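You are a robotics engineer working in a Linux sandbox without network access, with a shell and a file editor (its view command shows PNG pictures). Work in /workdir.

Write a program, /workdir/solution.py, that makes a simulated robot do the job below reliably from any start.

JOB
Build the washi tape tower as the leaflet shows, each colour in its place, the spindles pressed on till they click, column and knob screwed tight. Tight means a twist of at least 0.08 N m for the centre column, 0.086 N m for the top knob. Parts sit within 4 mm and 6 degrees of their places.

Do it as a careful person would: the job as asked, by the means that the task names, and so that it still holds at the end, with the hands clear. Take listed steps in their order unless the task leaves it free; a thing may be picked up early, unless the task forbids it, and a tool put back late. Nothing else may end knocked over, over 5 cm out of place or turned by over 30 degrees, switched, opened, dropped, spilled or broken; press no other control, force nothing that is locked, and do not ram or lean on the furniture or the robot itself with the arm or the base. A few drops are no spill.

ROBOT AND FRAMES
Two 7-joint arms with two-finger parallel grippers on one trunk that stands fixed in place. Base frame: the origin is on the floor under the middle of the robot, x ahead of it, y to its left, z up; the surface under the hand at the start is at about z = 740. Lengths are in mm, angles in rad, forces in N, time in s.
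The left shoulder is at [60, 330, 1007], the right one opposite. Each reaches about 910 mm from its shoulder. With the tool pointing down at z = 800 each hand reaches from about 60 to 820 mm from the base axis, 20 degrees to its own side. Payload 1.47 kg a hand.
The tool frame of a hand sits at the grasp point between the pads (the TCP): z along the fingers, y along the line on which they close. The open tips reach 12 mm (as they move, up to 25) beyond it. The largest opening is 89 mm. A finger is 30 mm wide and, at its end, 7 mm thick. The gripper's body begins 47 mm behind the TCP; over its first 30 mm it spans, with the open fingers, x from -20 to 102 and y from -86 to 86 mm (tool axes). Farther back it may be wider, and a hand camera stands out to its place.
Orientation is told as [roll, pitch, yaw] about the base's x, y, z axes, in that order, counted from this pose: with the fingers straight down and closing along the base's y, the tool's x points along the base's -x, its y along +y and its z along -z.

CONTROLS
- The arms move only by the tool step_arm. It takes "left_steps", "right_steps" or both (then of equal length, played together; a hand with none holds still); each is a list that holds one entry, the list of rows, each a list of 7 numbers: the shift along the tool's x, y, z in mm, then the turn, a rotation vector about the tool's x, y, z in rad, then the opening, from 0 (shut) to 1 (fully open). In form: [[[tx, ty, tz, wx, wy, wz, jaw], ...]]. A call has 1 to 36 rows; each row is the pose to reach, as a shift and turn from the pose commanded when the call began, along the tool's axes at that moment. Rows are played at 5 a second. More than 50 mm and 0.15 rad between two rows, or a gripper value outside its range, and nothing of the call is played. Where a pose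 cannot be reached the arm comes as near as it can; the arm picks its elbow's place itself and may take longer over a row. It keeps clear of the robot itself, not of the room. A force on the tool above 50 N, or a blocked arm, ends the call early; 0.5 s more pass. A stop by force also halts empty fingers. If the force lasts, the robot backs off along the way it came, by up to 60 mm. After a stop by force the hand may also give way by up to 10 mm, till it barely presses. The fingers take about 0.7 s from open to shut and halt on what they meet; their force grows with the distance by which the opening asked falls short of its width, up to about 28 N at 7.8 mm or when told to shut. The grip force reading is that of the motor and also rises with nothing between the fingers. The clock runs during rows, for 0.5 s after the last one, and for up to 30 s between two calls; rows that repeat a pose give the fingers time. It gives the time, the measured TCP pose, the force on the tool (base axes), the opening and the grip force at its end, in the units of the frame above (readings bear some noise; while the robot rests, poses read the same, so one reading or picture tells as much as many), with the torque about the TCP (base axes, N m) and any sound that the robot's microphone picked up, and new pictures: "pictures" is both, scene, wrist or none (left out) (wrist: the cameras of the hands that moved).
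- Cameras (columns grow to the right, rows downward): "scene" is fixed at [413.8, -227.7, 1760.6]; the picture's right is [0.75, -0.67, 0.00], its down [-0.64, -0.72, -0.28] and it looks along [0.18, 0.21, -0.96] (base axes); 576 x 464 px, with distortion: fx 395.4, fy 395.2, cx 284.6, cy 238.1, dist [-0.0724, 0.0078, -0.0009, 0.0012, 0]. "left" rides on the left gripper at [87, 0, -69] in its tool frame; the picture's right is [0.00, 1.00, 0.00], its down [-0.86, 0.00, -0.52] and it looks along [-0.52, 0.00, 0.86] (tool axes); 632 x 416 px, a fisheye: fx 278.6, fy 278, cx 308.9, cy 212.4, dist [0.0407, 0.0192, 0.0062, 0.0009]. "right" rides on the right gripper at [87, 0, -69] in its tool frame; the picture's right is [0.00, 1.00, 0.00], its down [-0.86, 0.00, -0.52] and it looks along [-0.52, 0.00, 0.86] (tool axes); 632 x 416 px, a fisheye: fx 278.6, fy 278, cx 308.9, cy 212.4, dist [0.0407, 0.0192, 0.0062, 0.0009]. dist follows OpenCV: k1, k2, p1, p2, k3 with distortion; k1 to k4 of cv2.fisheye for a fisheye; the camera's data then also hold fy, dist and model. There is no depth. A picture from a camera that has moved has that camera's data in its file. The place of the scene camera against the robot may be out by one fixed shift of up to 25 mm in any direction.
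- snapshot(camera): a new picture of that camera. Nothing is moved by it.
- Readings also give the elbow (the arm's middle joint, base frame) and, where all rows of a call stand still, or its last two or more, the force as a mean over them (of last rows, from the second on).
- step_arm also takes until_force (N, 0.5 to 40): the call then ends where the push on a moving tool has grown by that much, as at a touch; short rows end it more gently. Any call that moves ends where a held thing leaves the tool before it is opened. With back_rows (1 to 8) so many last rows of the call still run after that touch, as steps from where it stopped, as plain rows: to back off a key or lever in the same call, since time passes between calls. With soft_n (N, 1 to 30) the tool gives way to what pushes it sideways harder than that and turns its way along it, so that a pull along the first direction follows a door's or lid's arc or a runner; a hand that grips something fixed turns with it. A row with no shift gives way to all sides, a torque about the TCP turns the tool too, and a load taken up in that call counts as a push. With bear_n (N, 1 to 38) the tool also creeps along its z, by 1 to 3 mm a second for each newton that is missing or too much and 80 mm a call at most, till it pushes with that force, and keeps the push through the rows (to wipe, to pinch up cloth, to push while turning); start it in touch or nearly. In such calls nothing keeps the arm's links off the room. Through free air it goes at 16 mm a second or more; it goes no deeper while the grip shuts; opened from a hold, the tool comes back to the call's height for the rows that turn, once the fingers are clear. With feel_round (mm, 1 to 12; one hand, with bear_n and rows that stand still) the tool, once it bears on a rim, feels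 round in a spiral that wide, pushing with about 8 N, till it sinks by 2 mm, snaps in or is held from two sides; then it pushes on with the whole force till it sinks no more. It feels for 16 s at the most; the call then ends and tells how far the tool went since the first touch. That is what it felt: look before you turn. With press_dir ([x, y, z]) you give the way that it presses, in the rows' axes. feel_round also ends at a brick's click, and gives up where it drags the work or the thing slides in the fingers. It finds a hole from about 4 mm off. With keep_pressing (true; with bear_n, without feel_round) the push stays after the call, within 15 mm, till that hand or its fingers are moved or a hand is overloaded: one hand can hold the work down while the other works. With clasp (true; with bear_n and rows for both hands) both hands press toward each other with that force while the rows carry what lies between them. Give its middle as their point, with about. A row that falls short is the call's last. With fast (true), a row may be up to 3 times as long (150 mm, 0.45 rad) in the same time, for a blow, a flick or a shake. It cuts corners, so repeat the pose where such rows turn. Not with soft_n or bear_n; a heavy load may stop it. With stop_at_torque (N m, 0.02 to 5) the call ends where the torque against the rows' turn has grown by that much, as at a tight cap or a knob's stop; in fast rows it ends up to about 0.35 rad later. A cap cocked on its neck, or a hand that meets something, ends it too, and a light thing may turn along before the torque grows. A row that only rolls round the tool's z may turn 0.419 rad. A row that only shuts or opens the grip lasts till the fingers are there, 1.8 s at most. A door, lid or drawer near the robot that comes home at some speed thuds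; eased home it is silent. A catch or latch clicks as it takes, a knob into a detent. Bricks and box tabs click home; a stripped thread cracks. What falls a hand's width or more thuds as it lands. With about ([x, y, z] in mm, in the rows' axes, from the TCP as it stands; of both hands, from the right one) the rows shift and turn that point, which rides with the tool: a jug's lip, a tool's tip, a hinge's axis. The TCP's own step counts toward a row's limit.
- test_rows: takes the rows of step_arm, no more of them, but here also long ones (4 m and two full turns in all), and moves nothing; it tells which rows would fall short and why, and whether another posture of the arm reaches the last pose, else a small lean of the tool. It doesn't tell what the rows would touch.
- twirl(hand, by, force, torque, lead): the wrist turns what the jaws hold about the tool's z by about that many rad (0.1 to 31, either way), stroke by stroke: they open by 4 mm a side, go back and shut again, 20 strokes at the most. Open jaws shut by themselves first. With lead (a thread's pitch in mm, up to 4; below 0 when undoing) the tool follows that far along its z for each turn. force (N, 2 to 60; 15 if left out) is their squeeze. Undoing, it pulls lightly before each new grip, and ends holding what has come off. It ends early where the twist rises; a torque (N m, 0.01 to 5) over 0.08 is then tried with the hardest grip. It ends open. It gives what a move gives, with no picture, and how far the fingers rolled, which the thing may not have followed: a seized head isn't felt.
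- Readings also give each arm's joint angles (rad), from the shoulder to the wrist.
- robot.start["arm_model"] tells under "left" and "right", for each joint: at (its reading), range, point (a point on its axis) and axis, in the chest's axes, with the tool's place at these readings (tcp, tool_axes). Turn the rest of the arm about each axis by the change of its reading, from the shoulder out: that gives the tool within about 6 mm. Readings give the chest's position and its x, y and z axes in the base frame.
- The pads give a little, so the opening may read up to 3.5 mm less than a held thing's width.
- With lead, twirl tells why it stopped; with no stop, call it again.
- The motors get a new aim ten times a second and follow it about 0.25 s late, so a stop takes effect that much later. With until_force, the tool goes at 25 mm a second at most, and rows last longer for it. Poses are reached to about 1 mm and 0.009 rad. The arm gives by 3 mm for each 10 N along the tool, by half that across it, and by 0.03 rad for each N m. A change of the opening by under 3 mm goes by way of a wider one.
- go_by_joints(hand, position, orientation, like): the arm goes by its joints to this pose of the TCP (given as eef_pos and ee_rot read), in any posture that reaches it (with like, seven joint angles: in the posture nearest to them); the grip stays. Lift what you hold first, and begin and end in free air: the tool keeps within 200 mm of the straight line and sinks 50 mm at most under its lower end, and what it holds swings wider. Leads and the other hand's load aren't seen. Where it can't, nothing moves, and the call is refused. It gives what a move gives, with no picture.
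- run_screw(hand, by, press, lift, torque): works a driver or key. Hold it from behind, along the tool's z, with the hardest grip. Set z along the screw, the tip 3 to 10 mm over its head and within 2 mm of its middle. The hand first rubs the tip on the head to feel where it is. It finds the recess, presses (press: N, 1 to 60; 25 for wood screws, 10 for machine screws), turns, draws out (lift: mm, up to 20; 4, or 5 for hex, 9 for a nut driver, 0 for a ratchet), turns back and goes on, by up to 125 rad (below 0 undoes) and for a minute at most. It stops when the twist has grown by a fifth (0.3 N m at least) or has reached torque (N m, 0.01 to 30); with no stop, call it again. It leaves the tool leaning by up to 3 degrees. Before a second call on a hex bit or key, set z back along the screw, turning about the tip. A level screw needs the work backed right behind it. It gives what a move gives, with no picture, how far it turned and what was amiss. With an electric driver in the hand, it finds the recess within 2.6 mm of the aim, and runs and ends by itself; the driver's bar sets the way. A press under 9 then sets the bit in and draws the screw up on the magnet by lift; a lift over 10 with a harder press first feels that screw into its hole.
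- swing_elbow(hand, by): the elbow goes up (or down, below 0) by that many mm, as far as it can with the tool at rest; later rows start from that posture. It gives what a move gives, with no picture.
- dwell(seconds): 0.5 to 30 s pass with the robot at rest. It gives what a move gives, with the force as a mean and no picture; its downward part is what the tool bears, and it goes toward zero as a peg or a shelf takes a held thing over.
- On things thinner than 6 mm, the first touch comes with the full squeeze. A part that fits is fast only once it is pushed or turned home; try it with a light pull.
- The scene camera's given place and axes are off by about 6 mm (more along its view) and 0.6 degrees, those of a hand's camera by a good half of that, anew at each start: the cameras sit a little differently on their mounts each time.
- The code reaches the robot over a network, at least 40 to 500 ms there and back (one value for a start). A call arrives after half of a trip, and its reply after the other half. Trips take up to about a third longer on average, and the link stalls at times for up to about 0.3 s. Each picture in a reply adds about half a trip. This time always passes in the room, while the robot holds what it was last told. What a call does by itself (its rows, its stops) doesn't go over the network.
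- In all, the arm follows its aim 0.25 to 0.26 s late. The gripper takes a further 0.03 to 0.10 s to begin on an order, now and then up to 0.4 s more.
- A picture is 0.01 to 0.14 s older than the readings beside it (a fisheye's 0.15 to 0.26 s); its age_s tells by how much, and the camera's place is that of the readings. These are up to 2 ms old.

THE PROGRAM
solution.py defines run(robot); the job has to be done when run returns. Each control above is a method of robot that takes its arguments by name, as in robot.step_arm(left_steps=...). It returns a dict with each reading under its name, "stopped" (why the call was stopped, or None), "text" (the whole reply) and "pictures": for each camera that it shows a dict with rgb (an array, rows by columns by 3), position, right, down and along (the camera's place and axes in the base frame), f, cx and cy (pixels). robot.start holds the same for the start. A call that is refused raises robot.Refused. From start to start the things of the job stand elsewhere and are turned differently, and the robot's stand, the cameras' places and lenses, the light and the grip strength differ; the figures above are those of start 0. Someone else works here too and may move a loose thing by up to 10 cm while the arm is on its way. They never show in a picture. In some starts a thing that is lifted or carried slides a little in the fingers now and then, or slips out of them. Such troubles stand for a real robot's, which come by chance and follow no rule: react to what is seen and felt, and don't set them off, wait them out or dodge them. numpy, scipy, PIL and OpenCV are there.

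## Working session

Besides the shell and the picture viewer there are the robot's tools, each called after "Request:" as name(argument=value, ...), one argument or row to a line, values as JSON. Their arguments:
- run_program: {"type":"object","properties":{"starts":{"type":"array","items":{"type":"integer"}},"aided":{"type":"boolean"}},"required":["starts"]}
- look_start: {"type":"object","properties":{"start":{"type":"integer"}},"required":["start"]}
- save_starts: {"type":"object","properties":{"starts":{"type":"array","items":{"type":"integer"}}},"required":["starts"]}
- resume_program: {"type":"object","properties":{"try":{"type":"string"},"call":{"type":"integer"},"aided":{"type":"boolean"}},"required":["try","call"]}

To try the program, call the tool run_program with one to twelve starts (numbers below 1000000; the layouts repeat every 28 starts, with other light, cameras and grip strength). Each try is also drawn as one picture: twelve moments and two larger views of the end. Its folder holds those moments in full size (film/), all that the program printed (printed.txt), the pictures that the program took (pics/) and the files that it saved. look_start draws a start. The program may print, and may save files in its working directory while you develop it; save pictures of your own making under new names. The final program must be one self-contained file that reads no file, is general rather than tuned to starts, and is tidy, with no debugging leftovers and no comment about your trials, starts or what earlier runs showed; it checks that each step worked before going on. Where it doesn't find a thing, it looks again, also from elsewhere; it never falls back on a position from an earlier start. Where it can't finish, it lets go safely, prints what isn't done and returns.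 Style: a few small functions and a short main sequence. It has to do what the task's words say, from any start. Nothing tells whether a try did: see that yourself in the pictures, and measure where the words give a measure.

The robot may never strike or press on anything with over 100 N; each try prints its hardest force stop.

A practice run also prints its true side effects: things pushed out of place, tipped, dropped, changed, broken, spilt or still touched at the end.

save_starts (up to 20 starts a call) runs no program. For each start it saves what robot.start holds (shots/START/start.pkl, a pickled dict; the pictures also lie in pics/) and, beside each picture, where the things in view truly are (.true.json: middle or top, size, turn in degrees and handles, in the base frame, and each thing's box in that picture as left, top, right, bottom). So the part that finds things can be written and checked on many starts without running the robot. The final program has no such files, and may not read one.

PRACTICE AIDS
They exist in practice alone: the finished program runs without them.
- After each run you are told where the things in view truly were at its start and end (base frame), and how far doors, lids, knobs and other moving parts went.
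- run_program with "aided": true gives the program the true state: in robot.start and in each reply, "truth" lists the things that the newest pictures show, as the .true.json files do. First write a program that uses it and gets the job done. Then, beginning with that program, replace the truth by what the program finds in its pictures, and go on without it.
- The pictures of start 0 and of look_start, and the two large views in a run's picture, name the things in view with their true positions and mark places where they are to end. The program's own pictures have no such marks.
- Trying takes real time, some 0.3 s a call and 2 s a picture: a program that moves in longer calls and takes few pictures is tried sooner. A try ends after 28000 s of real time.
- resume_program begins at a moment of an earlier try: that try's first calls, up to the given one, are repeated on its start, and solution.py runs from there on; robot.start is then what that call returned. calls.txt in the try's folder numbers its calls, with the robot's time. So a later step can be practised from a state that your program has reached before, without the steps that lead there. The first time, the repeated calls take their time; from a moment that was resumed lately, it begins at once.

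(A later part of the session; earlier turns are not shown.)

```bash
cd /workdir && cat src/50_bench.py src/60_plan.py
```

```text
# ---------------------------------------------------------------- the work place

STACKS = {"purple": ("purple", "pink", "black"), "green": ("green", "white", "blue"), "red": ("red", "orange", "yellow")}
PEG_PLACES = {disc: pose(PEG_CIRCLE * heading(angle) + UP * BASE_HEIGHT) for disc, angle in zip(("green", "purple", "red"), THIRDS)}
STEPS = ([Part(COLUMN, "dark wood", pose(UP * BASE_HEIGHT))]
         + [Part(SPINDLE, "light wood", PEG_PLACES[disc]) for disc in STACKS]
         + [Part(ROLL, STACKS[disc][level], shifted(PEG_PLACES[disc], UP * level * ROLL.height))
            for level in range(3) for disc in STACKS]
         + [Part(CROWN, "dark wood", pose(UP * 80.1)), Part(COLLAR, "brass", pose(UP * 89.3)),
            Part(KNOB, "dark wood", pose(UP * 98.5))])
SURVEY = (((480, 340, 1000), 0.25), ((690, 330, 980), 0.5), ((660, 90, 980), 0.5), ((480, 90, 1000), 0.25))
MAP_LOW, MAP_HIGH = np.array([100, -750]), np.array([1150, 750])
LEVEL_SPREAD = [5, 5, 0.05, 1e-4, 1e-4, 0.08]


def cell_index(points):
    index = np.rint((points[..., :2] - MAP_LOW) / CELL).astype(int)
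    return tuple(np.moveaxis(np.clip(index, 0, (MAP_HIGH - MAP_LOW) // int(CELL) - 1), -1, 0))


def floor_map(mat, leaflet):
    """Cells at the height of the table, the mat, the leaflet, the things behind it and the side wall."""
    cells = cells_of(MAP_LOW, MAP_HIGH, TABLE_TOP)
    sheet = apply(np.linalg.inv(leaflet), cells)
    beyond = sheet[..., 0] - 80 * (abs(sheet[..., 1]) > LEAFLET_WIDTH / 2 + 20)
    cells[..., 2] += np.maximum(beyond, 0) * np.tan(LEAFLET_SLOPE) + 1000 * (cells[..., 1] < mat[0][1] - 290)
    cells[np.all((cells[..., :2] > mat[0]) & (cells[..., :2] < mat[1]), axis=-1), 2] = MAT_TOP
    return cells


class Bench:
    """What is known of the work place: its furniture, the tower so far and the loose parts."""

    def __init__(self, robot):
        self.hands = [Hand(robot, side) for side in ("left", "right")]
        self.built, self.loose, self.active = [], [], None
        self.base = self.mat = self.floor = None
        self.round, self.chance = 0, np.random.default_rng(0)

    def whim(self):
        """A random share in the choice of poses, so that a step that drags on is not tried the same way again."""
        return 0.1 * max(self.round - 2, 0) * self.chance.random()

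    def use(self, hand):
        """Only one hand works at a time; the other one waits at its side."""
        if self.active not in (None, hand):
            self.active.park()
        self.active = hand
        return hand

    def tower(self):
        return [Part(BASE, "light wood", self.base)] + [step.moved(self.base) for step in self.built]

    def needed(self):
        return [step.kind for step in STEPS if step not in self.built]

    def clear_height(self):
        """The height above which nothing stands in the way."""
        return 16 + max(apply(part.place, part.shape.corners)[:, 2].max() for part in self.tower() + self.loose)

    def heights(self, without=None):
        """Maps of the highest thing over each cell, with a narrow and with a wide margin."""
        top = np.float32(self.floor[..., 2])
        pegs = [Part(PEG, "light wood", self.base @ place) for place in PEG_PLACES.values()]
        for part in self.tower() + pegs + self.loose:
            if part is not without:
                points = apply(part.place, part.shape.corners)
                np.maximum.at(top, cell_index(points), points[:, 2])
        top = cv2.morphologyEx(top, cv2.MORPH_CLOSE, np.ones((3, 3), np.uint8))
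        return [cv2.dilate(top, cv2.getStructuringElement(cv2.MORPH_ELLIPSE, (size, size))) for size in (3, 11)]

    def ground(self, low, high):
        """The cells between two corners, at the height where a part could rest, or at none."""
        low, high = np.maximum(low, self.mat[0] - (250, 290)), np.minimum(high, self.mat[1] + (130, 290))
        rows, columns = cell_index(np.array([low, high]))
        cells = self.floor[slice(*rows), slice(*columns)].copy()
        cells[..., 2] = np.where(cells[..., 2] == MAT_TOP, MAT_TOP, np.where(cells[..., 2] < 755, TABLE_TOP, np.nan))
        cells[np.linalg.norm((cells - self.base[:3, 3])[..., :2], axis=-1) < BASE.radius, 2] = MAT_TOP + BASE_HEIGHT
        return cells

    def overview(self):
        views = []
        for hand in self.hands:
            self.use(hand)
            views += [hand.look(hand.reaching_out([x, hand.sign * y, z], lean), 930, opening=FULL_OPENING)
                      for (x, y, z), lean in SURVEY]
        return views

    def get_bearings(self):
        """Find the furniture, the base and all parts, and calibrate the cameras on the way."""
        views = self.overview()
        for hand in self.hands:
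            hand.white = table_white([view for view in views if view.hand is hand])
        self.base = find_base(views)
        if self.base is None:
            raise Setback("the base is not to be seen")
        self.base = refined(BASE, self.base, views, LEVEL_SPREAD, reaches=(6, 4, 3))[0]
        for hand in reversed(self.hands):
            self.calibrate(self.use(hand), [view for view in views if view.hand is hand])
        self.mat = find_mat(views)
        self.floor = floor_map(self.mat, find_leaflet([view for view in views if view.tool[0, 3] > 600], self.mat))
        self.search_table(views)

    def calibrate(self, hand, views):
        """Find how the camera sits on the hand, from pictures of the base at different spins."""
        over = hand.raised(hand.reaching_out(self.base[:3, 3]), 1000)[:3, 3] * [1, 1, 0] + UP * 885
        views = views + [hand.look(hand.reaching_out(over, 0, spin), 885) for spin in (-2.0, 0.0, 2.0)]
        mount, base, back = hand.mount, self.base, np.linalg.inv(self.base)

        def motion(change):
            for view in views:
                view.set_mount(mount @ nudge(change[6:]))
            return base @ nudge(change) @ back

        change, support, _ = align(self.landmarks(), views, motion, LEVEL_SPREAD + [4, 4, 4, 0.01, 0.01, 0.01],
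                                   reaches=(10, 8, 5, 3, 2, 2, 2))
        if support < 0.35:
            raise Setback(f"the {hand.side} camera's pictures of the base do not agree")
        self.base, hand.mount = motion(change) @ base, mount @ nudge(change[6:])
        for view in views:
            view.mask_gripper()

    def landmarks(self):
        """The pieces of the tower that sit without play."""
        return ([part.piece for part in self.tower() if part.shape not in (ROLL, COLLAR)]
                + [(PEG, self.base @ place) for place in PEG_PLACES.values()])

    def check_tower(self, view, hiders):
        """Measure anew where the tower stands."""
        base, back = self.base, np.linalg.inv(self.base)
        hiders = hiders + [part.piece for part in self.tower() + self.loose if part.shape in (ROLL, COLLAR)]
        change, support, _ = align(self.landmarks(), [view], lambda change: base @ nudge(change) @ back, LEVEL_SPREAD,
                                   reaches=(8, 5, 3, 2, 2), hiders=hiders)
        if support < 0.3:
            raise Setback("the tower is not where it was")
        self.base = base @ nudge(change)

    def search_table(self, views=None):
        self.loose = find_parts(views or self.overview(), self.needed(), self.ground(MAP_LOW, MAP_HIGH), self.tower())

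    def search_near(self, hand, point):
        """Look from three sides at what lies round a point."""
        over = hand.raised(hand.reaching_out(point, 0.2), 960)
        views = [hand.look(hand.reaching_out(over[:3, 3], 0.2, spin), 930, opening=FULL_OPENING) for spin in (-1.2, 0.0, 1.2)]
        self.loose = [part for part in self.loose if np.abs(part.middle - point)[:2].max() > 130]
        kinds = self.needed()
        for part in self.loose:
            kinds.remove(part.kind)
        self.loose += find_parts(views, kinds, self.ground(point[:2] - 170, point[:2] + 170), self.tower() + self.loose, 0.39)

    def still_there(self, part, view):
        """Check a loose part against a close picture and measure its pose anew."""
        level = tilt_of(part.place) < 0.02
        hiders = [other.piece for other in self.tower() + self.loose
                  if other is not part and np.linalg.norm(other.middle - part.middle) < 150]
        spread = [2, 2, 0.1, 1e-4, 1e-4, 0.05] if level else [2, 2, 1, 0.04, 0.04, 0.05]
        place, support, _ = refined(part.shape, part.place, [view], spread, reaches=(5, 3, 2, 2), hiders=hiders)
        part.quality = support * np.sqrt(colour_fit(*part.kind, place, [view]))
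        if not level and np.linalg.norm((place - part.place)[:3, 3]) < 3:
            place = refined(part.shape, place, [view, view, *part.views], spread, reaches=(3, 2), hiders=hiders)[0]
        part.place = place
        return part.quality > 0.28
# ---------------------------------------------------------------- planning

# For each shape: its width in the fingers, the stretch of its axis on which the pads may bear,
# the point on it that the fingers go for, and how far they reach past that point.
HOLDS = {COLUMN: (18.0, (12, 56), 43.0, 12.0), SPINDLE: (28.0, (2, 52), 42.0, 12.0), ROLL: (43.5, (0, 15), 7.5, 9.0),
         CROWN: (26.0, (0, 9.2), 4.6, 6.0), COLLAR: (23.5, (0, 9.2), 4.6, 6.0), KNOB: (29.6, (9, 22.5), 16.0, 9.0)}
TIP_MARGIN, RELEASE_GAP = 1.6, 9.0
SCREWED = {COLUMN: 0.16, KNOB: 0.2}  # the twist to which they are tightened, N m


@functools.lru_cache(None)
def gripper_points(width, gap):
    return np.vstack([finger_points(width, 6), finger_points(width + gap, 6), GRIPPER_BODY])


def intrusion(top, tool, points):
    """How far the tool would have to rise for these of its points to clear the height map."""
    points = apply(tool, points)
    return (top[cell_index(points)] - points[:, 2]).max()


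def bearing_length(shape, hold):
    """The length of the line along which the pads touch a part; hold is the tool's pose in the part's frame."""
    width, stretch, _, _ = HOLDS[shape]
    line = np.arange(*stretch, 0.5)[:, None] * UP + [25 * (shape is CROWN), 0, 0]
    x, _, z = apply(np.linalg.inv(hold), line).T
    return 0.5 * np.sum((abs(x) < 14) & (z < fingertip(width) - 0.5) & (z > -10))


def spins(shape, start=0.0):
    """The turns about its own axis that leave a shape as it was."""
    return [pose(axes=turn(UP * angle)) for angle in (THIRDS if shape is CROWN else start + np.arange(24) * np.pi / 12)]


@functools.lru_cache(None)
def holds(shape):
    """Poses of the tool in a part's frame, with the fingers closing along its y axis, and what speaks against each."""
    width, _, height, depth = HOLDS[shape]
    tips = np.array([[x, 0, fingertip(width)] for x in (-15, 15)])
    found = []
    for lean, aside, flip in itertools.product(np.arange(-15, 17) * np.pi / 16, (0, -5, 5, -10, 10), range(1 + (shape is CROWN))):
        hold = pose((25 * (shape is CROWN), 0, height), turn([0, lean, 0]) @ turn(UP * np.pi * flip) @ POINTING_DOWN)
        hold = hold @ pose((aside, 0, depth - fingertip(width)))
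        if abs(lean) < 0.9:
            hold = shifted(hold, UP * max(TIP_MARGIN - apply(hold, tips)[:, 2].min(), 0))
        if lean or not aside or shape not in SCREWED:
            found.append((hold, min(abs(lean), 1) + 0.03 * abs(aside) + 0.3 * flip))
    return found


def grasps(bench, part, maps, among=None):
    """The ways to pick a part up, the best first, as (hand, tool pose, the part in the tool's frame, finger gap)."""
    narrow, wide = maps
    width, stretch = HOLDS[part.shape][:2]
    enough = min(stretch[1] - stretch[0] - TIP_MARGIN, 22)
    across = np.cross(part.place[:3, 2], UP) @ part.place[:3, :3]
    found = []
    for spin in spins(part.shape, np.arctan2(across[1], across[0])):
        frame = part.place @ spin
        for hold, cost in (among or holds(part.shape)) if abs(frame[2, 1]) < 0.45 else ():
            tool = frame @ hold
            for hand in [hand for hand in bench.hands if hand.can_reach(tool)]:
                for gap in (18.0, 8.0):
                    rise = max(intrusion(narrow, tool, gripper_points(width, gap)) + TIP_MARGIN, 0)
                    lifted = shifted(tool, UP * rise)
                    bearing = min(bearing_length(part.shape, np.linalg.inv(frame) @ lifted) / enough, 1)
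                    crowding = np.clip(intrusion(wide, lifted, gripper_points(width, gap)), 0, 12) / 12
                    if bearing > 0.42:
                        found.append((cost + 3 * (1 - bearing) + 0.5 * crowding + 0.4 * (gap < 10) + abs(frame[2, 1])
                                      + strain(hand, lifted) + 0.15 * (hand is not bench.active) + bench.whim(),
                                      (hand, lifted, Part(*part.kind, np.linalg.inv(lifted) @ frame), gap)))
                    if rise < 0.5 and crowding == 0:
                        break
    return [grasp for _, grasp in sorted(found, key=lambda entry: entry[0])]


def strain(hand, tool):
    """What speaks against a tool pose: lean, a stretched arm, a far side and much spin."""
    position, lean, spin = hand.split(tool)
    return (0.5 * lean @ lean + 0.3 * np.exp(-hand.slack(tool) / 15) + 0.02 * spin ** 2
            + 0.3 * min(hand.sign * hand.azimuth(position), 0) ** 2)


def best_placing(bench, hand, load, goals, seat, maps, near):
    """Of these poses for a held part, the one that suits the hand best, coming from the tool pose near.

    On its seat a part takes less lean, and one that is to be screwed on must be in line with the wrist."""
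    points, found = gripper_points(HOLDS[load.shape][0], RELEASE_GAP), []
    hold = np.linalg.inv(load.place)
    if seat and (hold[2, 2] > -0.79 or load.shape in SCREWED and (hold[2, 2] > -0.9988 or abs(load.place[0, 3]) > 2.5)):
        return None
    for goal in goals:
        tool = goal @ hold
        if hand.can_reach(tool) and intrusion(maps[0], tool, points) < 0.6:
            crowding = np.clip(intrusion(maps[1], tool, points), 0, 12) / 12
            spin = abs(hand.split(tool)[2] - hand.split(near)[2])
            found.append((strain(hand, tool) + 0.5 * crowding + 0.1 * spin + bench.whim(), goal))
    return next((goal for _, goal in sorted(found, key=lambda entry: entry[0])
                 if abs(goal[2, 2]) > 0.5 or can_be_righted(bench, Part(*load.kind, goal), maps)), None)


def can_be_righted(bench, part, maps):
    """Whether a lying part can be gripped from half way between above and its top, with some room to spare."""
    halfway = [entry for entry in holds(part.shape) if np.isclose(entry[0][2, 2], -np.sqrt(0.5))]
    return all(grasps(bench, part.moved(pose(by)), maps, halfway) for by in 8 * ring(3))


def free_spots(bench, part):
    """Points of level ground that both hands reach well, as far as can be from other things."""
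    cells = bench.floor[cell_index(cells_of((360, -160), (680, 161))[::10, ::10])].reshape(-1, 3)
    around = bench.floor[cell_index(cells[:, None] + (75 if part.shape is CROWN else 40) * ring(8))]
    cells = np.array([cell for cell in cells[np.ptp(around[..., 2], axis=1) == 0]
                      if all(hand.can_reach(hand.reaching_out(cell + 40 * UP)) for hand in bench.hands)])
    room = np.min([np.linalg.norm((cells - other.middle)[:, :2], axis=1) - other.shape.radius - other.shape.arms
                   - 0.3 * other.shape.height for other in bench.tower() + bench.loose if other is not part], axis=0)
    return cells[np.argsort(0.1 * abs(cells[:, 1]) - np.minimum(room, 110))[:3]]


def destinations(bench, part, step):
    """Sets of poses to which a part may go, the most wanted first, each with the step that it would finish.

    After the step's seat come free spots, where the part is put as nearly upright as one grip allows."""
    if step and step.kind == part.kind:
        yield [bench.base @ step.place @ spin for spin in spins(step.shape)], step
    spots = free_spots(bench, part)
    for tilts in ((0,), (-np.pi / 2, np.pi / 2), (np.pi,)):
        yield [resting(part.shape, turn(UP * angle) @ turn([0, tilt, 0]), spot)
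               for spot in spots for tilt in tilts for angle in np.arange(16) * np.pi / 8], None


def plan_grasp(bench, part, step):
    """The best grasp among those that get the part to the most wanted destination, or None."""
    maps = bench.heights(without=part)
    choices = grasps(bench, part, maps)
    for goals, seat in destinations(bench, part, step):
        tried = set()
        for hand, tool, load, gap in choices:
            key = hand, (load.place.round(1) + 0).tobytes()
            if key not in tried and best_placing(bench, hand, load, goals, seat, maps, tool) is not None:
                return hand, tool, load, gap
            tried.add(key)
    return None


def plan_placing(bench, hand, step):
    """The pose to which the hand takes what it holds, and the step that this finishes, if any."""
    maps = bench.heights()
    for goals, seat in destinations(bench, hand.load, step):
        goal = best_placing(bench, hand, hand.load, goals, seat, maps, hand.pose)
        if goal is not None:
            return goal, seat
    raise Setback(f"there is no place for the {hand.load.shape.name} as it is held")
```

```bash
cd /workdir && cat src/70_act.py src/80_main.py dbg.py; cat build.sh; ls runs | tail -8
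```

```text
# ---------------------------------------------------------------- handling

# For each shape: the heights over the base's foot at which it meets the tips that it has to go over,
# and how far past a tip it must get to be on it.
ENTRIES = {COLUMN: ((36.0,), 5.0), SPINDLE: ((36.0,), 5.0), ROLL: ((80.0,), 7.0), CROWN: ((106.6, 91.3), 4.0),
           COLLAR: ((106.6,), 4.0), KNOB: ((106.6,), 1.9)}
SIDESTEPS = [pose(offset) for offset in [0 * UP, *1.1 * ring(6)[[0, 3, 1, 4, 2, 5]], *2.1 * ring(12)[1::2]]]
TWISTS = [pose(axes=turn(UP * angle)) for angle in (0, 0.025, -0.025, 0.05, -0.05)]


def choose_part(bench, step):
    """The part to take up next for a step, with a grasp; a neighbour that is in the way goes first."""
    if all(part.kind != step.kind for part in bench.loose):
        bench.search_table()
    parts = sorted((part for part in bench.loose if part.kind == step.kind),
                   key=lambda part: 200 * tilt_of(part.place) + np.linalg.norm(part.middle - bench.base[:3, 3]))
    if not parts:
        raise Setback(f"the {step.name} is not to be seen")
    neighbours = sorted(bench.loose, key=lambda other: np.linalg.norm(other.middle - parts[0].middle))[1:3]
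    for part in parts + neighbours:
        grasp = plan_grasp(bench, part, step)
        if grasp:
            return part, grasp
    bench.search_table()
    raise Setback(f"the fingers cannot get at the {step.name}")


def pick_up(bench, step):
    """Look at the chosen part from close by, grip it and check the grip."""
    part, (hand, tool, load, gap) = choose_part(bench, step)
    width, planned, middle = HOLDS[part.shape][0], part.place, part.middle
    view = bench.use(hand).look(tool, bench.clear_height() + 25, opening=width + gap)
    if not bench.still_there(part, view):
        bench.search_near(hand, middle)
        raise Setback(f"the {part.name} is not where it was")
    if np.linalg.norm(part.middle - middle) > 4:
        raise Setback(f"the {part.name} has shifted")
    tool = part.place @ np.linalg.inv(planned) @ tool
    frame = tool @ load.place
    tool = shifted(tool, UP * max(intrusion(bench.heights(part)[0], tool, gripper_points(width, gap)) + TIP_MARGIN, 0))
    if hand.move(hand.raised(tool, hand.aim[2, 3] - 10), tool, until_force=7):
        hand.move(opening=0)
    if not width - 5 < hand.width < width + 2:
        hand.move(opening=width + gap)
        bench.search_near(hand, middle)
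        raise Setback(f"the fingers did not get hold of the {part.name}")
    held = np.linalg.inv(hand.pose) @ frame
    lean = rotation_vector(held[:3, :3] @ load.place[:3, :3].T) * [0, 1, 0]
    hand.load = Part(*part.kind, pose(held[:3, 3] * [1, 0, 1], turn(lean) @ load.place[:3, :3]))
    bench.loose.remove(part)


def check_load(hand, view):
    """Measure how the part sits in the fingers, in case it has slid or swung."""
    load, axes = hand.load, hand.pose[:3, :3]
    place = hand.pose @ load.place

    def attempt(start, spread):
        start, support, _ = refined(load.shape, start, [view], spread, axes, reaches=(4, 3, 2, 2))
        return support * np.sqrt(colour_fit(*load.kind, start, [view])), start

    kept = attempt(place, [0.5, 0.2, 0.1, 0.003, 0.005, 0.003])
    pads = hand.pose @ pose(UP * 16)
    slid = max((attempt(shifted(pads @ pose(axes=turn([0, swing, 0])) @ np.linalg.inv(pads) @ place, -UP * drop),
                        [2, 0.2, 3, 0.003, 0.1, 0.003]) for drop in (0, 4, 9) for swing in (0, -0.2, 0.2)),
               key=lambda found: found[0])
    quality, place = kept if kept[0] > 0.85 * slid[0] else slid
    if quality < 0.2:
        raise Setback(f"the {load.name} is not in the fingers as it should be")
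    load.place = np.linalg.inv(hand.pose) @ place


def lower(hand, by, force, stride):
    """Let the held part down until it is that much lower or meets something."""
    hand.move(shifted(hand.aim, -UP * by), until_force=force, stride=stride)
    if hand.width < HOLDS[hand.load.shape][0] - 5:
        raise Setback(f"the {hand.load.name} slipped out")


def height_over(hand, goal):
    return (hand.pose @ hand.load.place - goal)[2, 3]


def approach(hand, goal, height):
    """Bring the held part straight down to this height over its goal."""
    tool = goal @ np.linalg.inv(hand.load.place)
    if not hand.move(hand.raised(tool, hand.aim[2, 3] - 10), shifted(tool, UP * height), until_force=7):
        raise Setback(f"the {hand.load.name} met something on its way down")


def thread_on(hand, goal, entry, depth, search):
    """Lower the held part over a tip at this height above its goal, feeling round if it lands on the rim."""
    hold = np.linalg.inv(hand.load.place)
    for offset in search:
        hand.settle(shifted(goal @ offset @ hold, UP * (entry + 2)), hand.load.place[:3, 3])
        lower(hand, depth + 4.5, 3, 0.8)
        if height_over(hand, goal) < entry - depth:
            return goal @ offset
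    raise Setback(f"the {hand.load.name} does not go on")


def press_home(hand, goal):
    """Slide the held part down to its seat; a spindle has to click there."""
    snaps = hand.load.shape is SPINDLE
    for force in (12, 16, 22) if snaps else (4, 6, 9):
        lower(hand, height_over(hand, goal) + (0.4 * force if snaps else 1.5), force, 1.5 if snaps else 3)
        if "snap" in hand.reply["text"] if snaps else height_over(hand, goal) < 1.5:
            return
    raise Setback(f"the {hand.load.name} does not go home")


def screw_tight(hand, goal):
    """Turn the held part down its thread until the twist rises to its torque."""
    lower(hand, height_over(hand, goal), 3, 0.8)
    load, hand.load, turned = hand.load, None, 0.0
    for _ in range(4):
        reply = hand.read(hand.robot.twirl(hand=hand.side, by=25, lead=1, force=25, torque=SCREWED[load.shape]))
        turned += reply["fingers rolled"]
        if "torque" in (reply["stopped"] or "") and turned > 2 * np.pi:
            return
    raise Setback(f"the {load.name} does not get tight")


def release(bench, hand):
    hand.load = None
    hand.move(opening=hand.width + RELEASE_GAP)
    hand.move(hand.raised(hand.aim, bench.clear_height() + 25))


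def put_down(bench, hand, step):
    """Take the held part to its seat and fit it there, or else to a free spot."""
    load = hand.load
    goal, seat = plan_placing(bench, hand, step)
    tool, on_base = goal @ np.linalg.inv(load.place), np.linalg.inv(bench.base) @ goal
    hang = max(25, *(-(apply(load.place, load.shape.corners) @ axes[2, :3]).min() for axes in (tool, hand.pose)))
    view = hand.look(tool, bench.clear_height() + hang)
    check_load(hand, view)
    if seat:
        bench.check_tower(view, [load.moved(hand.pose).piece])
        goal = bench.base @ on_base
    if best_placing(bench, hand, load, [goal], seat, bench.heights(), hand.pose) is None:
        raise Setback(f"the {load.name} has shifted in the fingers")
    if seat:
        entries, depth = ENTRIES[load.shape]
        approach(hand, goal, entries[0] - seat.place[2, 3] + 5)
        for entry, search in zip(entries, (SIDESTEPS, TWISTS)):
            goal = thread_on(hand, goal, entry - seat.place[2, 3], depth, search)
        (screw_tight if load.shape in SCREWED else press_home)(hand, goal)
        bench.built.append(seat)
    else:
        approach(hand, goal, 4)
        lower(hand, 6, 2.5, 1)
        bench.loose.append(Part(*load.kind, goal))
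    release(bench, hand)


def recover(bench):
    """After a setback, find out whether the part is still in the fingers, and else where it went."""
    hand = bench.active
    if hand.load:
        hand.move(opening=0)
        if hand.width < 5:
            hand.load = None
            bench.search_near(hand, hand.pose[:3, 3])
# ---------------------------------------------------------------- the job

def carry_out(bench, step):
    """Get the step's part onto its seat, by way of free spots where one grip will not do."""
    failures = 0
    for bench.round in range(14):
        try:
            if not bench.active.load:
                pick_up(bench, step)
                failures = 0
            put_down(bench, bench.active, step if failures < 2 else None)
        except Setback as setback:
            print(f"{step.name}: {setback}")
            failures += 1
            recover(bench)
        if step in bench.built:
            return
    raise Setback(f"the {step.name} could not be fitted")


def run(robot):
    bench = Bench(robot)
    try:
        bench.get_bearings()
        for step in STEPS:
            carry_out(bench, step)
        print("The tower is built.")
    except Setback as setback:
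        print(f"Stopped: {setback}. Not done: {', '.join(step.name for step in STEPS if step not in bench.built)}.")
    bench.active.park()


# ---- development only: logging
import pickle, time, traceback
LOG, _n = [], [0]
def _wrap_robot(robot):
    class Spy:
        start, Refused = robot.start, robot.Refused
        def __getattr__(self, name):
            def call(**kw):
                try: r = getattr(robot, name)(**kw)
                except robot.Refused as e:
                    print('   REFUSED', name, str(e)[:200]); raise
                _n[0] += 1; Spy.last = r
                extra = [l[:150] for l in r['text'].split('\n') if not l.startswith(('left_', 'right_', 'chest', 'time_s')) and 'joints allow' not in l
                         and 'as much as was asked' not in l and 'picture' not in l and 'truth' not in l]
                if extra: print(f'   #{_n[0]} {name}', extra)
                return r
            return call
    return Spy()
def _truth(view, shape, place):
    names = {ROLL: 'roll', CROWN: 'crown', COLLAR: 'collar', COLUMN: 'column', SPINDLE: 'spindle', KNOB: 'knob', BASE: 'base'}
    m = apply(place, shape.middle); T = [t for t in view.truth if names[shape] in t['name']]
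    if not T: return ''
    t = min(T, key=lambda t: np.linalg.norm(m - t['centre'])); c = np.array(t['centre'])
    if shape is CROWN: c = c - 12.5 * heading(np.radians(t['yaw'] - 90))
    return f"err{(m - c).round(1)} tilt{np.degrees(tilt_of(place)):.0f}/{t['tilt']}"
_look = Hand.look
def look(self, *a, **k):
    v = _look(self, *a, **k); v.truth = self.reply.get('truth') or []; v.n = len(LOG)
    pic = dict(v.lens); pic['rgb'] = cv2.imencode('.png', pic['rgb'])[1]
    LOG.append(dict(side=self.side, tool=self.pose, width=self.width, pic=pic, truth=v.truth, call=_n[0], mount=self.mount, white=self.white,
                    load=self.load and (self.load.shape.name, self.load.colour, self.load.place), base=B[0].base, built=len(B[0].built),
                    loose=[(p.shape.name, p.colour, p.place) for p in B[0].loose]))
    return v
Hand.look = look
_refined, _align, RATE = refined, align, []
def align(*a, **k):
    r = _align(*a, **k); RATE.append(r[1]); return r
_still = Bench.still_there
def still(self, part, view):
    m = part.middle; r = _still(self, part, view); h = view.hand
    print(f" pick #{_n[0]} v{view.n} t{h.reply['time_s']:.0f} {part.name} {h.side[0]} {part.middle.round()} q{part.quality:.2f} d{np.linalg.norm(part.middle - m):.1f}", _truth(view, *part.piece), 'lean%.0f' % np.degrees(np.linalg.norm(h.split(h.pose)[1])), 'j', np.round(h.joints, 1)[[2, 4, 5, 6]])
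    return r
Bench.still_there = still
_check = check_load
def check_load(hand, view):
    old = hand.load.place; RATE.clear()
    try: _check(hand, view)
    finally:
        d = hand.load.place @ np.linalg.inv(old)
        print(f"  load #{_n[0]} v{view.n} w{hand.width} su{RATE[0]:.2f}/{max(RATE[1:]):.2f} d{(apply(hand.load.place, hand.load.shape.middle) - apply(old, hand.load.shape.middle)).round(1)} r{np.degrees(rotation_vector(d[:3, :3])[1]):.1f}", _truth(view, hand.load.shape, hand.pose @ hand.load.place))
check_load.__doc__ = ''
_tower = Bench.check_tower
def tower(self, view, hiders):
    old = self.base
    try: _tower(self, view, hiders)
    finally: print(f"  tower su{RATE[-1]:.2f} d{(self.base - old)[:2, 3].round(1)} r{np.degrees(rotation_vector(self.base[:3, :3] @ old[:3, :3].T)[2]):.1f}", _truth(view, BASE, self.base))
Bench.check_tower = tower
_lower = lower
def lower(hand, by, force, stride):
    try: _lower(hand, by, force, stride)
    finally:
        foot = (np.linalg.inv(B[0].base) @ hand.pose @ hand.load.place)[:3, 3]; seat = CUR[0].place[:3, 3]
        print(f"   low #{_n[0]} {(foot - seat).round(1)} {'stop' if hand.reply['stopped'] else ''} F{hand.reply[hand.side + '_force']}")
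_carry, CUR, B = carry_out, [None], []
def carry_out(bench, step):
    CUR[0] = step; print('STEP', step.name, '#%d' % _n[0], 'cpu%.0f' % time.process_time()); _carry(bench, step)
_find = find_parts
def find_parts(views, kinds, *a, **k):
    r = _find(views, kinds, *a, **k); T = type('V', (), dict(truth=[t for v in views for t in v.truth]))
    print(' found', len(r), 'of', len(kinds), [f'{p.name}{p.middle[:2].round()}q{p.quality:.2f}t{np.degrees(tilt_of(p.place)):.0f}' for p in r if len(kinds) < 16 or p.quality < .35 or p.shape is KNOB]); return r
_init = Bench.__init__
def init(self, robot): B.append(self); _init(self, robot)
Bench.__init__ = init
_cal = Bench.calibrate
def cal(self, hand, views):
    m = hand.mount
    try: _cal(self, hand, views)
    finally: print(' calib', hand.side, 'su%.2f' % RATE[-1], (np.linalg.inv(m) @ hand.mount)[:3, 3].round(1), self.base[:2, 3].round(1))
Bench.calibrate = cal
_run = run
def run(robot):
    np.set_printoptions(suppress=True, linewidth=200)
    try: _run(_wrap_robot(robot))
    except Exception: traceback.print_exc(); print(traceback.format_exc())
    pickle.dump(LOG, open('log.pkl', 'wb'))
#!/bin/bash
cd /workdir
python - <<'P'
import glob
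open('lib.py','w').write('\n\n\n'.join(open(f).read().strip('\n') for f in sorted(glob.glob('src/*.py')))+'\n')
P
015_start1
016_start1
017_start0
018_start0
019_start0
019_start1
019_start3
019_start9
```

```bash
cd /workdir && ls runs/019_start1 runs/019_start1/film; cat runs/019_start1/printed.txt | cut -c1-220 | head -150
```

```text
runs/019_start1:
calls.txt
film
film.png
log.pkl
pics
printed.txt
solution.py

runs/019_start1/film:
00_0s.png
01_23s.png
02_54s.png
03_106s.png
04_134s.png
05_236s.png
06_314s.png
07_390s.png
08_484s.png
09_605s.png
10_791s.png
11_1039s.png
 calib right su0.86 [ 3.2  1.1 -2.5] [632.1  11.4]
 calib left su0.85 [ 0.7 -3.5  2.4] [632.   11.3]
 found 16 of 16 ['knob[480. -92.]q0.50t0', 'black roll[454. 225.]q0.31t10']
STEP column #26 cpu35
 pick #30 v14 t116 column r [ 778. -239.  790.] q0.56 d0.6 err[-0.6  0.4  0.3] tilt0/0 lean11 j [-0.2  0.1  1.   0.1]
  load #34 v15 w17.7 su0.66/0.66 d[ 0.3 -0.1  0. ] r-0.2 err[-0.3 -0.4 -0.1] tilt0/0
   low #36 [272.9  11.3 -33. ] stop F[-0.2, 0.0, 0.4]
 pick #39 v16 t139 column r [359.  -0. 781.] q0.62 d0.9 err[ 0.1 -0.2  0.3] tilt0/0 lean0 j [ 0.2 -0.   0.8  0.1]
  load #43 v17 w17.5 su0.77/0.78 d[-0.1  0.   0. ] r-0.0 err[-1.   0.2  0.3] tilt0/0
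  tower su0.90 d[-0.4  0.3] r-0.1 err[-0.4  0.6 -6. ] tilt0/0
   low #46 [-0.4  0.8  4.8]  F[-0.8, 0.6, -0.3]
   low #47 [-0.2  0.5  2.5] stop F[0.5, 0.5, 1.6]
   #48 twirl ['fingers rolled: 18.675', 'strokes: 7']
   #49 twirl ['fingers rolled: 0.035', 'strokes: 2', 'stopped: the twist at the wrist rose to the torque asked for']
STEP spindle #51 cpu37
 pick #52 v18 t242 spindle r [ 373. -165.  774.] q0.62 d0.1 err[ 0.2  0.  -0.4] tilt0/0 lean0 j [ 0.1  0.1  0.9 -0.1]
  load #57 v19 w27.8 su0.72/0.83 d[-0.4 -0.1 -0. ] r-0.1 err[ 0.2 -0.   0.4] tilt0/0
  tower su0.70 d[ 0.7 -0.3] r0.0 err[ 0.3  0.3 -6. ] tilt0/0
   low #60 [0.2 0.3 4.7]  F[-1.0, -0.4, -0.5]
   #61 step_arm ['heard: snap']
   low #61 [ 0.1  0.1 -0.5]  F[-3.3, -2.4, 6.4]
STEP spindle #63 cpu38
 pick #66 v20 t274 spindle r [ 542. -335.  774.] q0.46 d0.3 err[ 0.2 -0.  -0.3] tilt0/0 lean0 j [-0.2  0.   0.9 -0.6]
  load #70 v21 w26.7 su0.69/0.73 d[-0.3 -0.1 -0. ] r-0.1 err[-0.3 -0.6  0.3] tilt0/1
  tower su0.84 d[-0.3 -0.4] r0.0 err[-0.  -0.1 -6. ] tilt0/0
   low #74 [-0.2  0.   8. ] stop F[-0.5, 0.1, -0.2]
   low #76 [0.4 0.4 5.4]  F[0.4, -0.8, -0.4]
   #77 step_arm ['heard: snap']
   low #77 [-0.1 -0.  -0.3]  F[-1.2, 0.1, 5.7]
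STEP spindle #79 cpu39
 pick #82 v22 t308 spindle r [ 429. -146.  754.] q0.43 d1.1 err[0.6 0.1 0.4] tilt90/90 lean1 j [-0.1  0.   0.9  0.4]
  load #86 v23 w24.9 su0.57/0.71 d[-0.9 -0.1  1.2] r0.9 err[-0.4 -0.1  0.5] tilt91/90
   low #88 [265.4  41.1 -17.9] stop F[-0.8, -0.7, -0.3]
 pick #94 v24 t343 spindle l [360.   1. 755.] q0.11 d0.8 err[-0.4 -4.5  0.5] tilt93/90 lean45 j [ 1.6 -0.5  0.8 -1.2]
 found 5 of 5 ['spindle[359.   5.]q0.52t89', 'knob[481. -92.]q0.53t2', 'pink roll[455.  35.]q0.69t19', 'collar[448.  91.]q0.65t0', 'white roll[ 399. -103.]q0.66t0']
spindle: the spindle is not where it was
 pick #104 v28 t370 spindle l [359.   5. 753.] q0.56 d1.1 err[-0.5 -0.4 -0.6] tilt89/90 lean44 j [ 0.2 -0.9  1.  -0.9]
  load #108 v29 w27.6 su0.66/0.74 d[-0.3 -0.  -0. ] r0.0 err[ 0.3  0.3 -0.5] tilt0/1
   low #110 [297.2  53.7 -33. ] stop F[-0.6, -0.7, 0.0]
 pick #115 v30 t403 spindle l [360.   1. 774.] q0.67 d1.3 err[-0.1  0.3 -0.4] tilt0/0 lean0 j [-0.2  0.   0.9  0. ]
  load #120 v31 w27.4 su0.75/0.87 d[-0.8  0.  -0. ] r-0.0 err[0.3 0.8 0.2] tilt0/0
  tower su0.83 d[0.1 0.1] r0.1 err[ 0.1 -0.  -6. ] tilt0/0
   low #123 [ 0.2 -0.6  5. ]  F[1.1, 0.4, -1.1]
   #124 step_arm ['heard: snap']
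   low #124 [-0.  -0.5 -0.7]  F[-3.6, 1.7, 6.2]
STEP purple roll #126 cpu49
 pick #129 v32 t436 purple roll l [389. 149. 747.] q0.70 d0.2 err[-0.1  0.   0.5] tilt0/0 lean0 j [ 0.1  0.   0.9 -0. ]
  load #133 v33 w43.8 su0.70/0.72 d[-0.7  0.  -0. ] r-0.0 err[-0.2  0.6 -0.3] tilt0/0
  tower su0.62 d[ 0.  -0.1] r-0.0 err[ 0.1 -0.1 -6. ] tilt0/0
   low #136 [ 0.3  0.4 46.5]  F[0.0, -0.6, 0.1]
   low #137 [-0.6  0.6 -0.4]  F[-0.8, 1.0, 2.3]
STEP green roll #139 cpu50
 pick #140 v34 t466 green roll l [635. 361. 748.] q0.70 d0.6 err[0.1 0.2 0.5] tilt0/0 lean0 j [-0.2  0.1  1.   0. ]
  load #144 v35 w42.7 su0.67/0.71 d[-0.4  0.  -0. ] r-0.0 err[ 0.1 -0.   0.4] tilt0/0
  tower su0.81 d[ 0. -0.] r-0.0 err[ 0.1 -0.1 -6. ] tilt0/0
   low #150 [ 0.2  0.7 46. ]  F[-0.1, 0.2, 0.1]
   low #151 [ 0.1  0.9 -0.3]  F[-0.6, 0.6, 1.2]
STEP red roll #153 cpu51
 pick #154 v36 t499 red roll l [829. 343. 747.] q0.69 d0.9 err[-0.4 -0.2  0.5] tilt0/0 lean22 j [-0.1  0.1  0.8 -0.1]
  load #159 v37 w43.8 su0.71/0.75 d[-0.6  0.  -0. ] r-0.1 err[-0.3  1.1 -0.2] tilt0/0
  tower su0.73 d[-0.2  0.2] r-0.1 err[-0.1  0.1 -6. ] tilt0/0
   low #165 [-0.2 -0.1 45.6]  F[0.6, -0.5, -0.1]
   low #166 [-0.3  0.2 -1.1]  F[-0.2, 0.1, 1.2]
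STEP pink roll #168 cpu52
 pick #171 v38 t540 pink roll l [455.  35. 754.] q0.59 d0.7 err[ 0.5  0.5 -0.3] tilt20/20 lean19 j [-0.  -0.4  0.6  1. ]
  load #175 v39 w41.8 su0.61/0.68 d[-1.1  0.  -0.6] r-0.8 err[-1.2 -0.1 -0.8] tilt1/1
  tower su0.64 d[ 0.1 -0. ] r0.1 err[ 0.  0. -6.] tilt0/0
   low #179 [-0.3 -0.5 32.2]  F[-0.9, 0.0, 0.7]
   low #180 [ 0.  -0.5  0.1] stop F[0.1, -0.2, -0.6]
STEP white roll #182 cpu54
 pick #183 v40 t570 white roll l [ 399. -103.  747.] q0.67 d0.1 err[ 0.1 -0.2  0.4] tilt0/0 lean0 j [ 0.3 -0.1  1.  -0. ]
  load #187 v41 w43.8 su0.69/0.73 d[-0.6  0.  -0. ] r-0.1 err[-0.7  0.1 -0.3] tilt0/0
  tower su0.75 d[0.2 0.2] r-0.1 err[ 0.2  0.2 -6. ] tilt0/0
   low #190 [ 0.5 -0.2 30.8]  F[-0.9, -0.7, 0.4]
   low #191 [-0.2 -0.  -0.6]  F[0.1, -0.1, 0.7]
STEP orange roll #193 cpu55
 pick #195 v42 t599 orange roll l [666. 135. 757.] q0.59 d0.3 err[-0.2  0.4  0.5] tilt0/0 lean0 j [-0.   0.   1.1 -1. ]
  load #199 v43 w43.6 su0.79/0.80 d[-0.5  0.1 -0. ] r-0.0 err[-0.   0.9  0.2] tilt0/0
  tower su0.78 d[-0.2 -0.2] r0.1 err[-0.  0. -6.] tilt0/0
   low #202 [-0.1  0.2 31.8]  F[0.0, -0.2, -0.3]
   low #203 [-0.5  0.2 -0.5]  F[-0.1, 0.8, 0.4]
STEP black roll #205 cpu57
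 pick #207 v44 t630 black roll l [453. 225. 754.] q0.22 d0.4 err[-0.6  0.1 -0.2] tilt10/19 lean10 j [-0.1  0.2  0.7  0.9]
 found 2 of 2 ['yellow roll[560. 264.]q0.65t0', 'black roll[454. 225.]q0.49t20']
black roll: the black roll is not where it was
 pick #216 v48 t650 black roll l [454. 225. 753.] q0.44 d0.4 err[ 0.   0.4 -1.2] tilt20/19 lean9 j [0.2 0.  0.7 0.3]
  load #221 v49 w43.2 su0.53/0.56 d[0. 0. 0.] r-0.0 err[-0.1 -1.4 -1.8] tilt0/2
black roll: the black roll is not in the fingers as it should be
  load #225 v50 w43.2 su0.55/0.57 d[0. 0. 0.] r-0.0 err[-0.3 -1.8 -1.2] tilt0/2
black roll: the black roll is not in the fingers as it should be
  load #229 v51 w43.2 su0.50/0.56 d[0. 0. 0.] r-0.0 err[-1.6 -1.  -1.8] tilt0/2
black roll: the black roll is not in the fingers as it should be
  load #231 v52 w43.2 su0.51/0.57 d[-0.7 -0.  -0. ] r-0.0 err[-2.6 -0.8 -1.5] tilt0/2
   low #233 [296.8   8.1 -63.7] stop F[0.5, 1.1, 0.1]
 pick #238 v53 t697 black roll l [363. -39. 747.] q0.60 d2.8 err[0.6 0.1 0.5] tilt0/0 lean1 j [ 0.1 -0.   0.9  0.3]
  load #242 v54 w42.7 su0.70/0.80 d[-0.9  0.  -0. ] r0.0 err[-0.7 -0.   0.2] tilt0/0
  tower su0.58 d[0.2 0. ] r-0.0 err[ 0.2  0.  -6.1] tilt0/0
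   low #245 [-0.1  0.  16.4]  F[-0.7, -0.1, -0.2]
   low #246 [-0.5  0.2 -0.6]  F[-1.1, 0.3, 2.5]
STEP blue roll #248 cpu62
 pick #249 v55 t724 blue roll l [765.  25. 756.] q0.56 d0.5 err[-0.3  0.3  0.5] tilt0/0 lean22 j [-0.2  0.1  0.8  0.1]
  load #253 v56 w43.1 su0.77/0.78 d[-0.5  0.  -0. ] r-0.1 err[-0.5  0.7 -0.8] tilt0/1
  tower su0.65 d[0.5 0.7] r-0.1 err[ 0.7  0.7 -6.1] tilt0/0
   low #259 [-0.  -0.2 16.4]  F[-0.1, -0.8, 0.2]
   low #260 [-0.2  0.2 -0.9]  F[-0.2, -0.1, 2.1]
STEP yellow roll #262 cpu63
 pick #263 v57 t755 yellow roll l [560. 264. 756.] q0.66 d0.3 err[-0.1  0.2  0.5] tilt0/0 lean0 j [-0.2  0.1  0.9 -0.1]
  load #268 v58 w43.6 su0.60/0.70 d[-1.7  0.  -0.3] r-0.9 err[-1.  -0.  -0.1] tilt1/0
  tower su0.62 d[-0.5 -0.6] r0.1 err[ 0.2  0.1 -6.1] tilt0/0
   low #271 [-0.2  0.1 16.1]  F[-0.7, 1.0, -0.1]
   low #272 [-0.1  0.9 -0.5]  F[-0.3, -0.3, 1.0]
STEP crown #274 cpu64
 pick #278 v59 t790 crown r [ 679. -236.  754.] q0.61 d1.0 err[-0.6 -0.7  0.6] tilt0/0 lean0 j [-0.2  0.1  1.1 -0.6]
  load #283 v60 w26.0 su0.86/0.87 d[ 2.6 -0.   0. ] r-0.1 err[-0.6 -0.4  0.2] tilt0/0
  tower su0.51 d[-0.3 -0.3] r0.0 err[-0.1 -0.1 -6.1] tilt0/0
   low #289 [ 0.3 -0.3 20. ]  F[0.1, -0.6, -0.2]
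   low #294 [-0.1 -0.   4.8]  F[0.2, -0.6, -0.5]
   low #295 [-0.7 -0.2  0. ]  F[0.1, -0.8, 0.9]
STEP collar #297 cpu65
 pick #298 v61 t827 collar r [448.  91. 745.] q0.73 d0.2 err[0.  0.1 0.6] tilt0/0 lean0 j [ 0.2 -0.1  1.   0.7]
  load #302 v62 w23.4 su0.85/0.85 d[-0.4 -0.  -0. ] r-0.0 err[-0.5  0.3 -0.2] tilt0/0
  tower su0.60 d[0.9 0. ] r-0.1 err[ 0.7 -0.1 -6.1] tilt0/0
   low #306 [ 0.1 -0.  10.9]  F[-0.7, 0.0, 0.3]
   low #307 [ 0.2 -0.2 -0.8] stop F[0.2, -0.6, -0.4]
STEP knob #309 cpu67
 pick #310 v63 t855 knob r [480. -92. 761.] q0.53 d0.4  lean2 j [ 0.1 -0.   0.9  0.7]
  load #314 v64 w29.1 su0.53/0.66 d[-1.5  0.  -0.4] r-1.4 
  tower su0.56 d[-0.3 -0.1] r-0.1 err[ 0.4 -0.2 -6.1] tilt0/0
   low #320 [-0.   0.   5.7] stop F[0.3, -0.1, 0.2]
   low #321 [1.4 0.1 3.6] stop F[-0.3, 0.4, 0.2]
   #322 twirl ['fingers rolled: 17.977', 'strokes: 7']
   #323 twirl ['fingers rolled: 15.708', 'strokes: 6']
   #324 twirl ['fingers rolled: 4.084', 'strokes: 4', 'stopped: the twist at the wrist rose to the torque asked for']
The tower is built.
```

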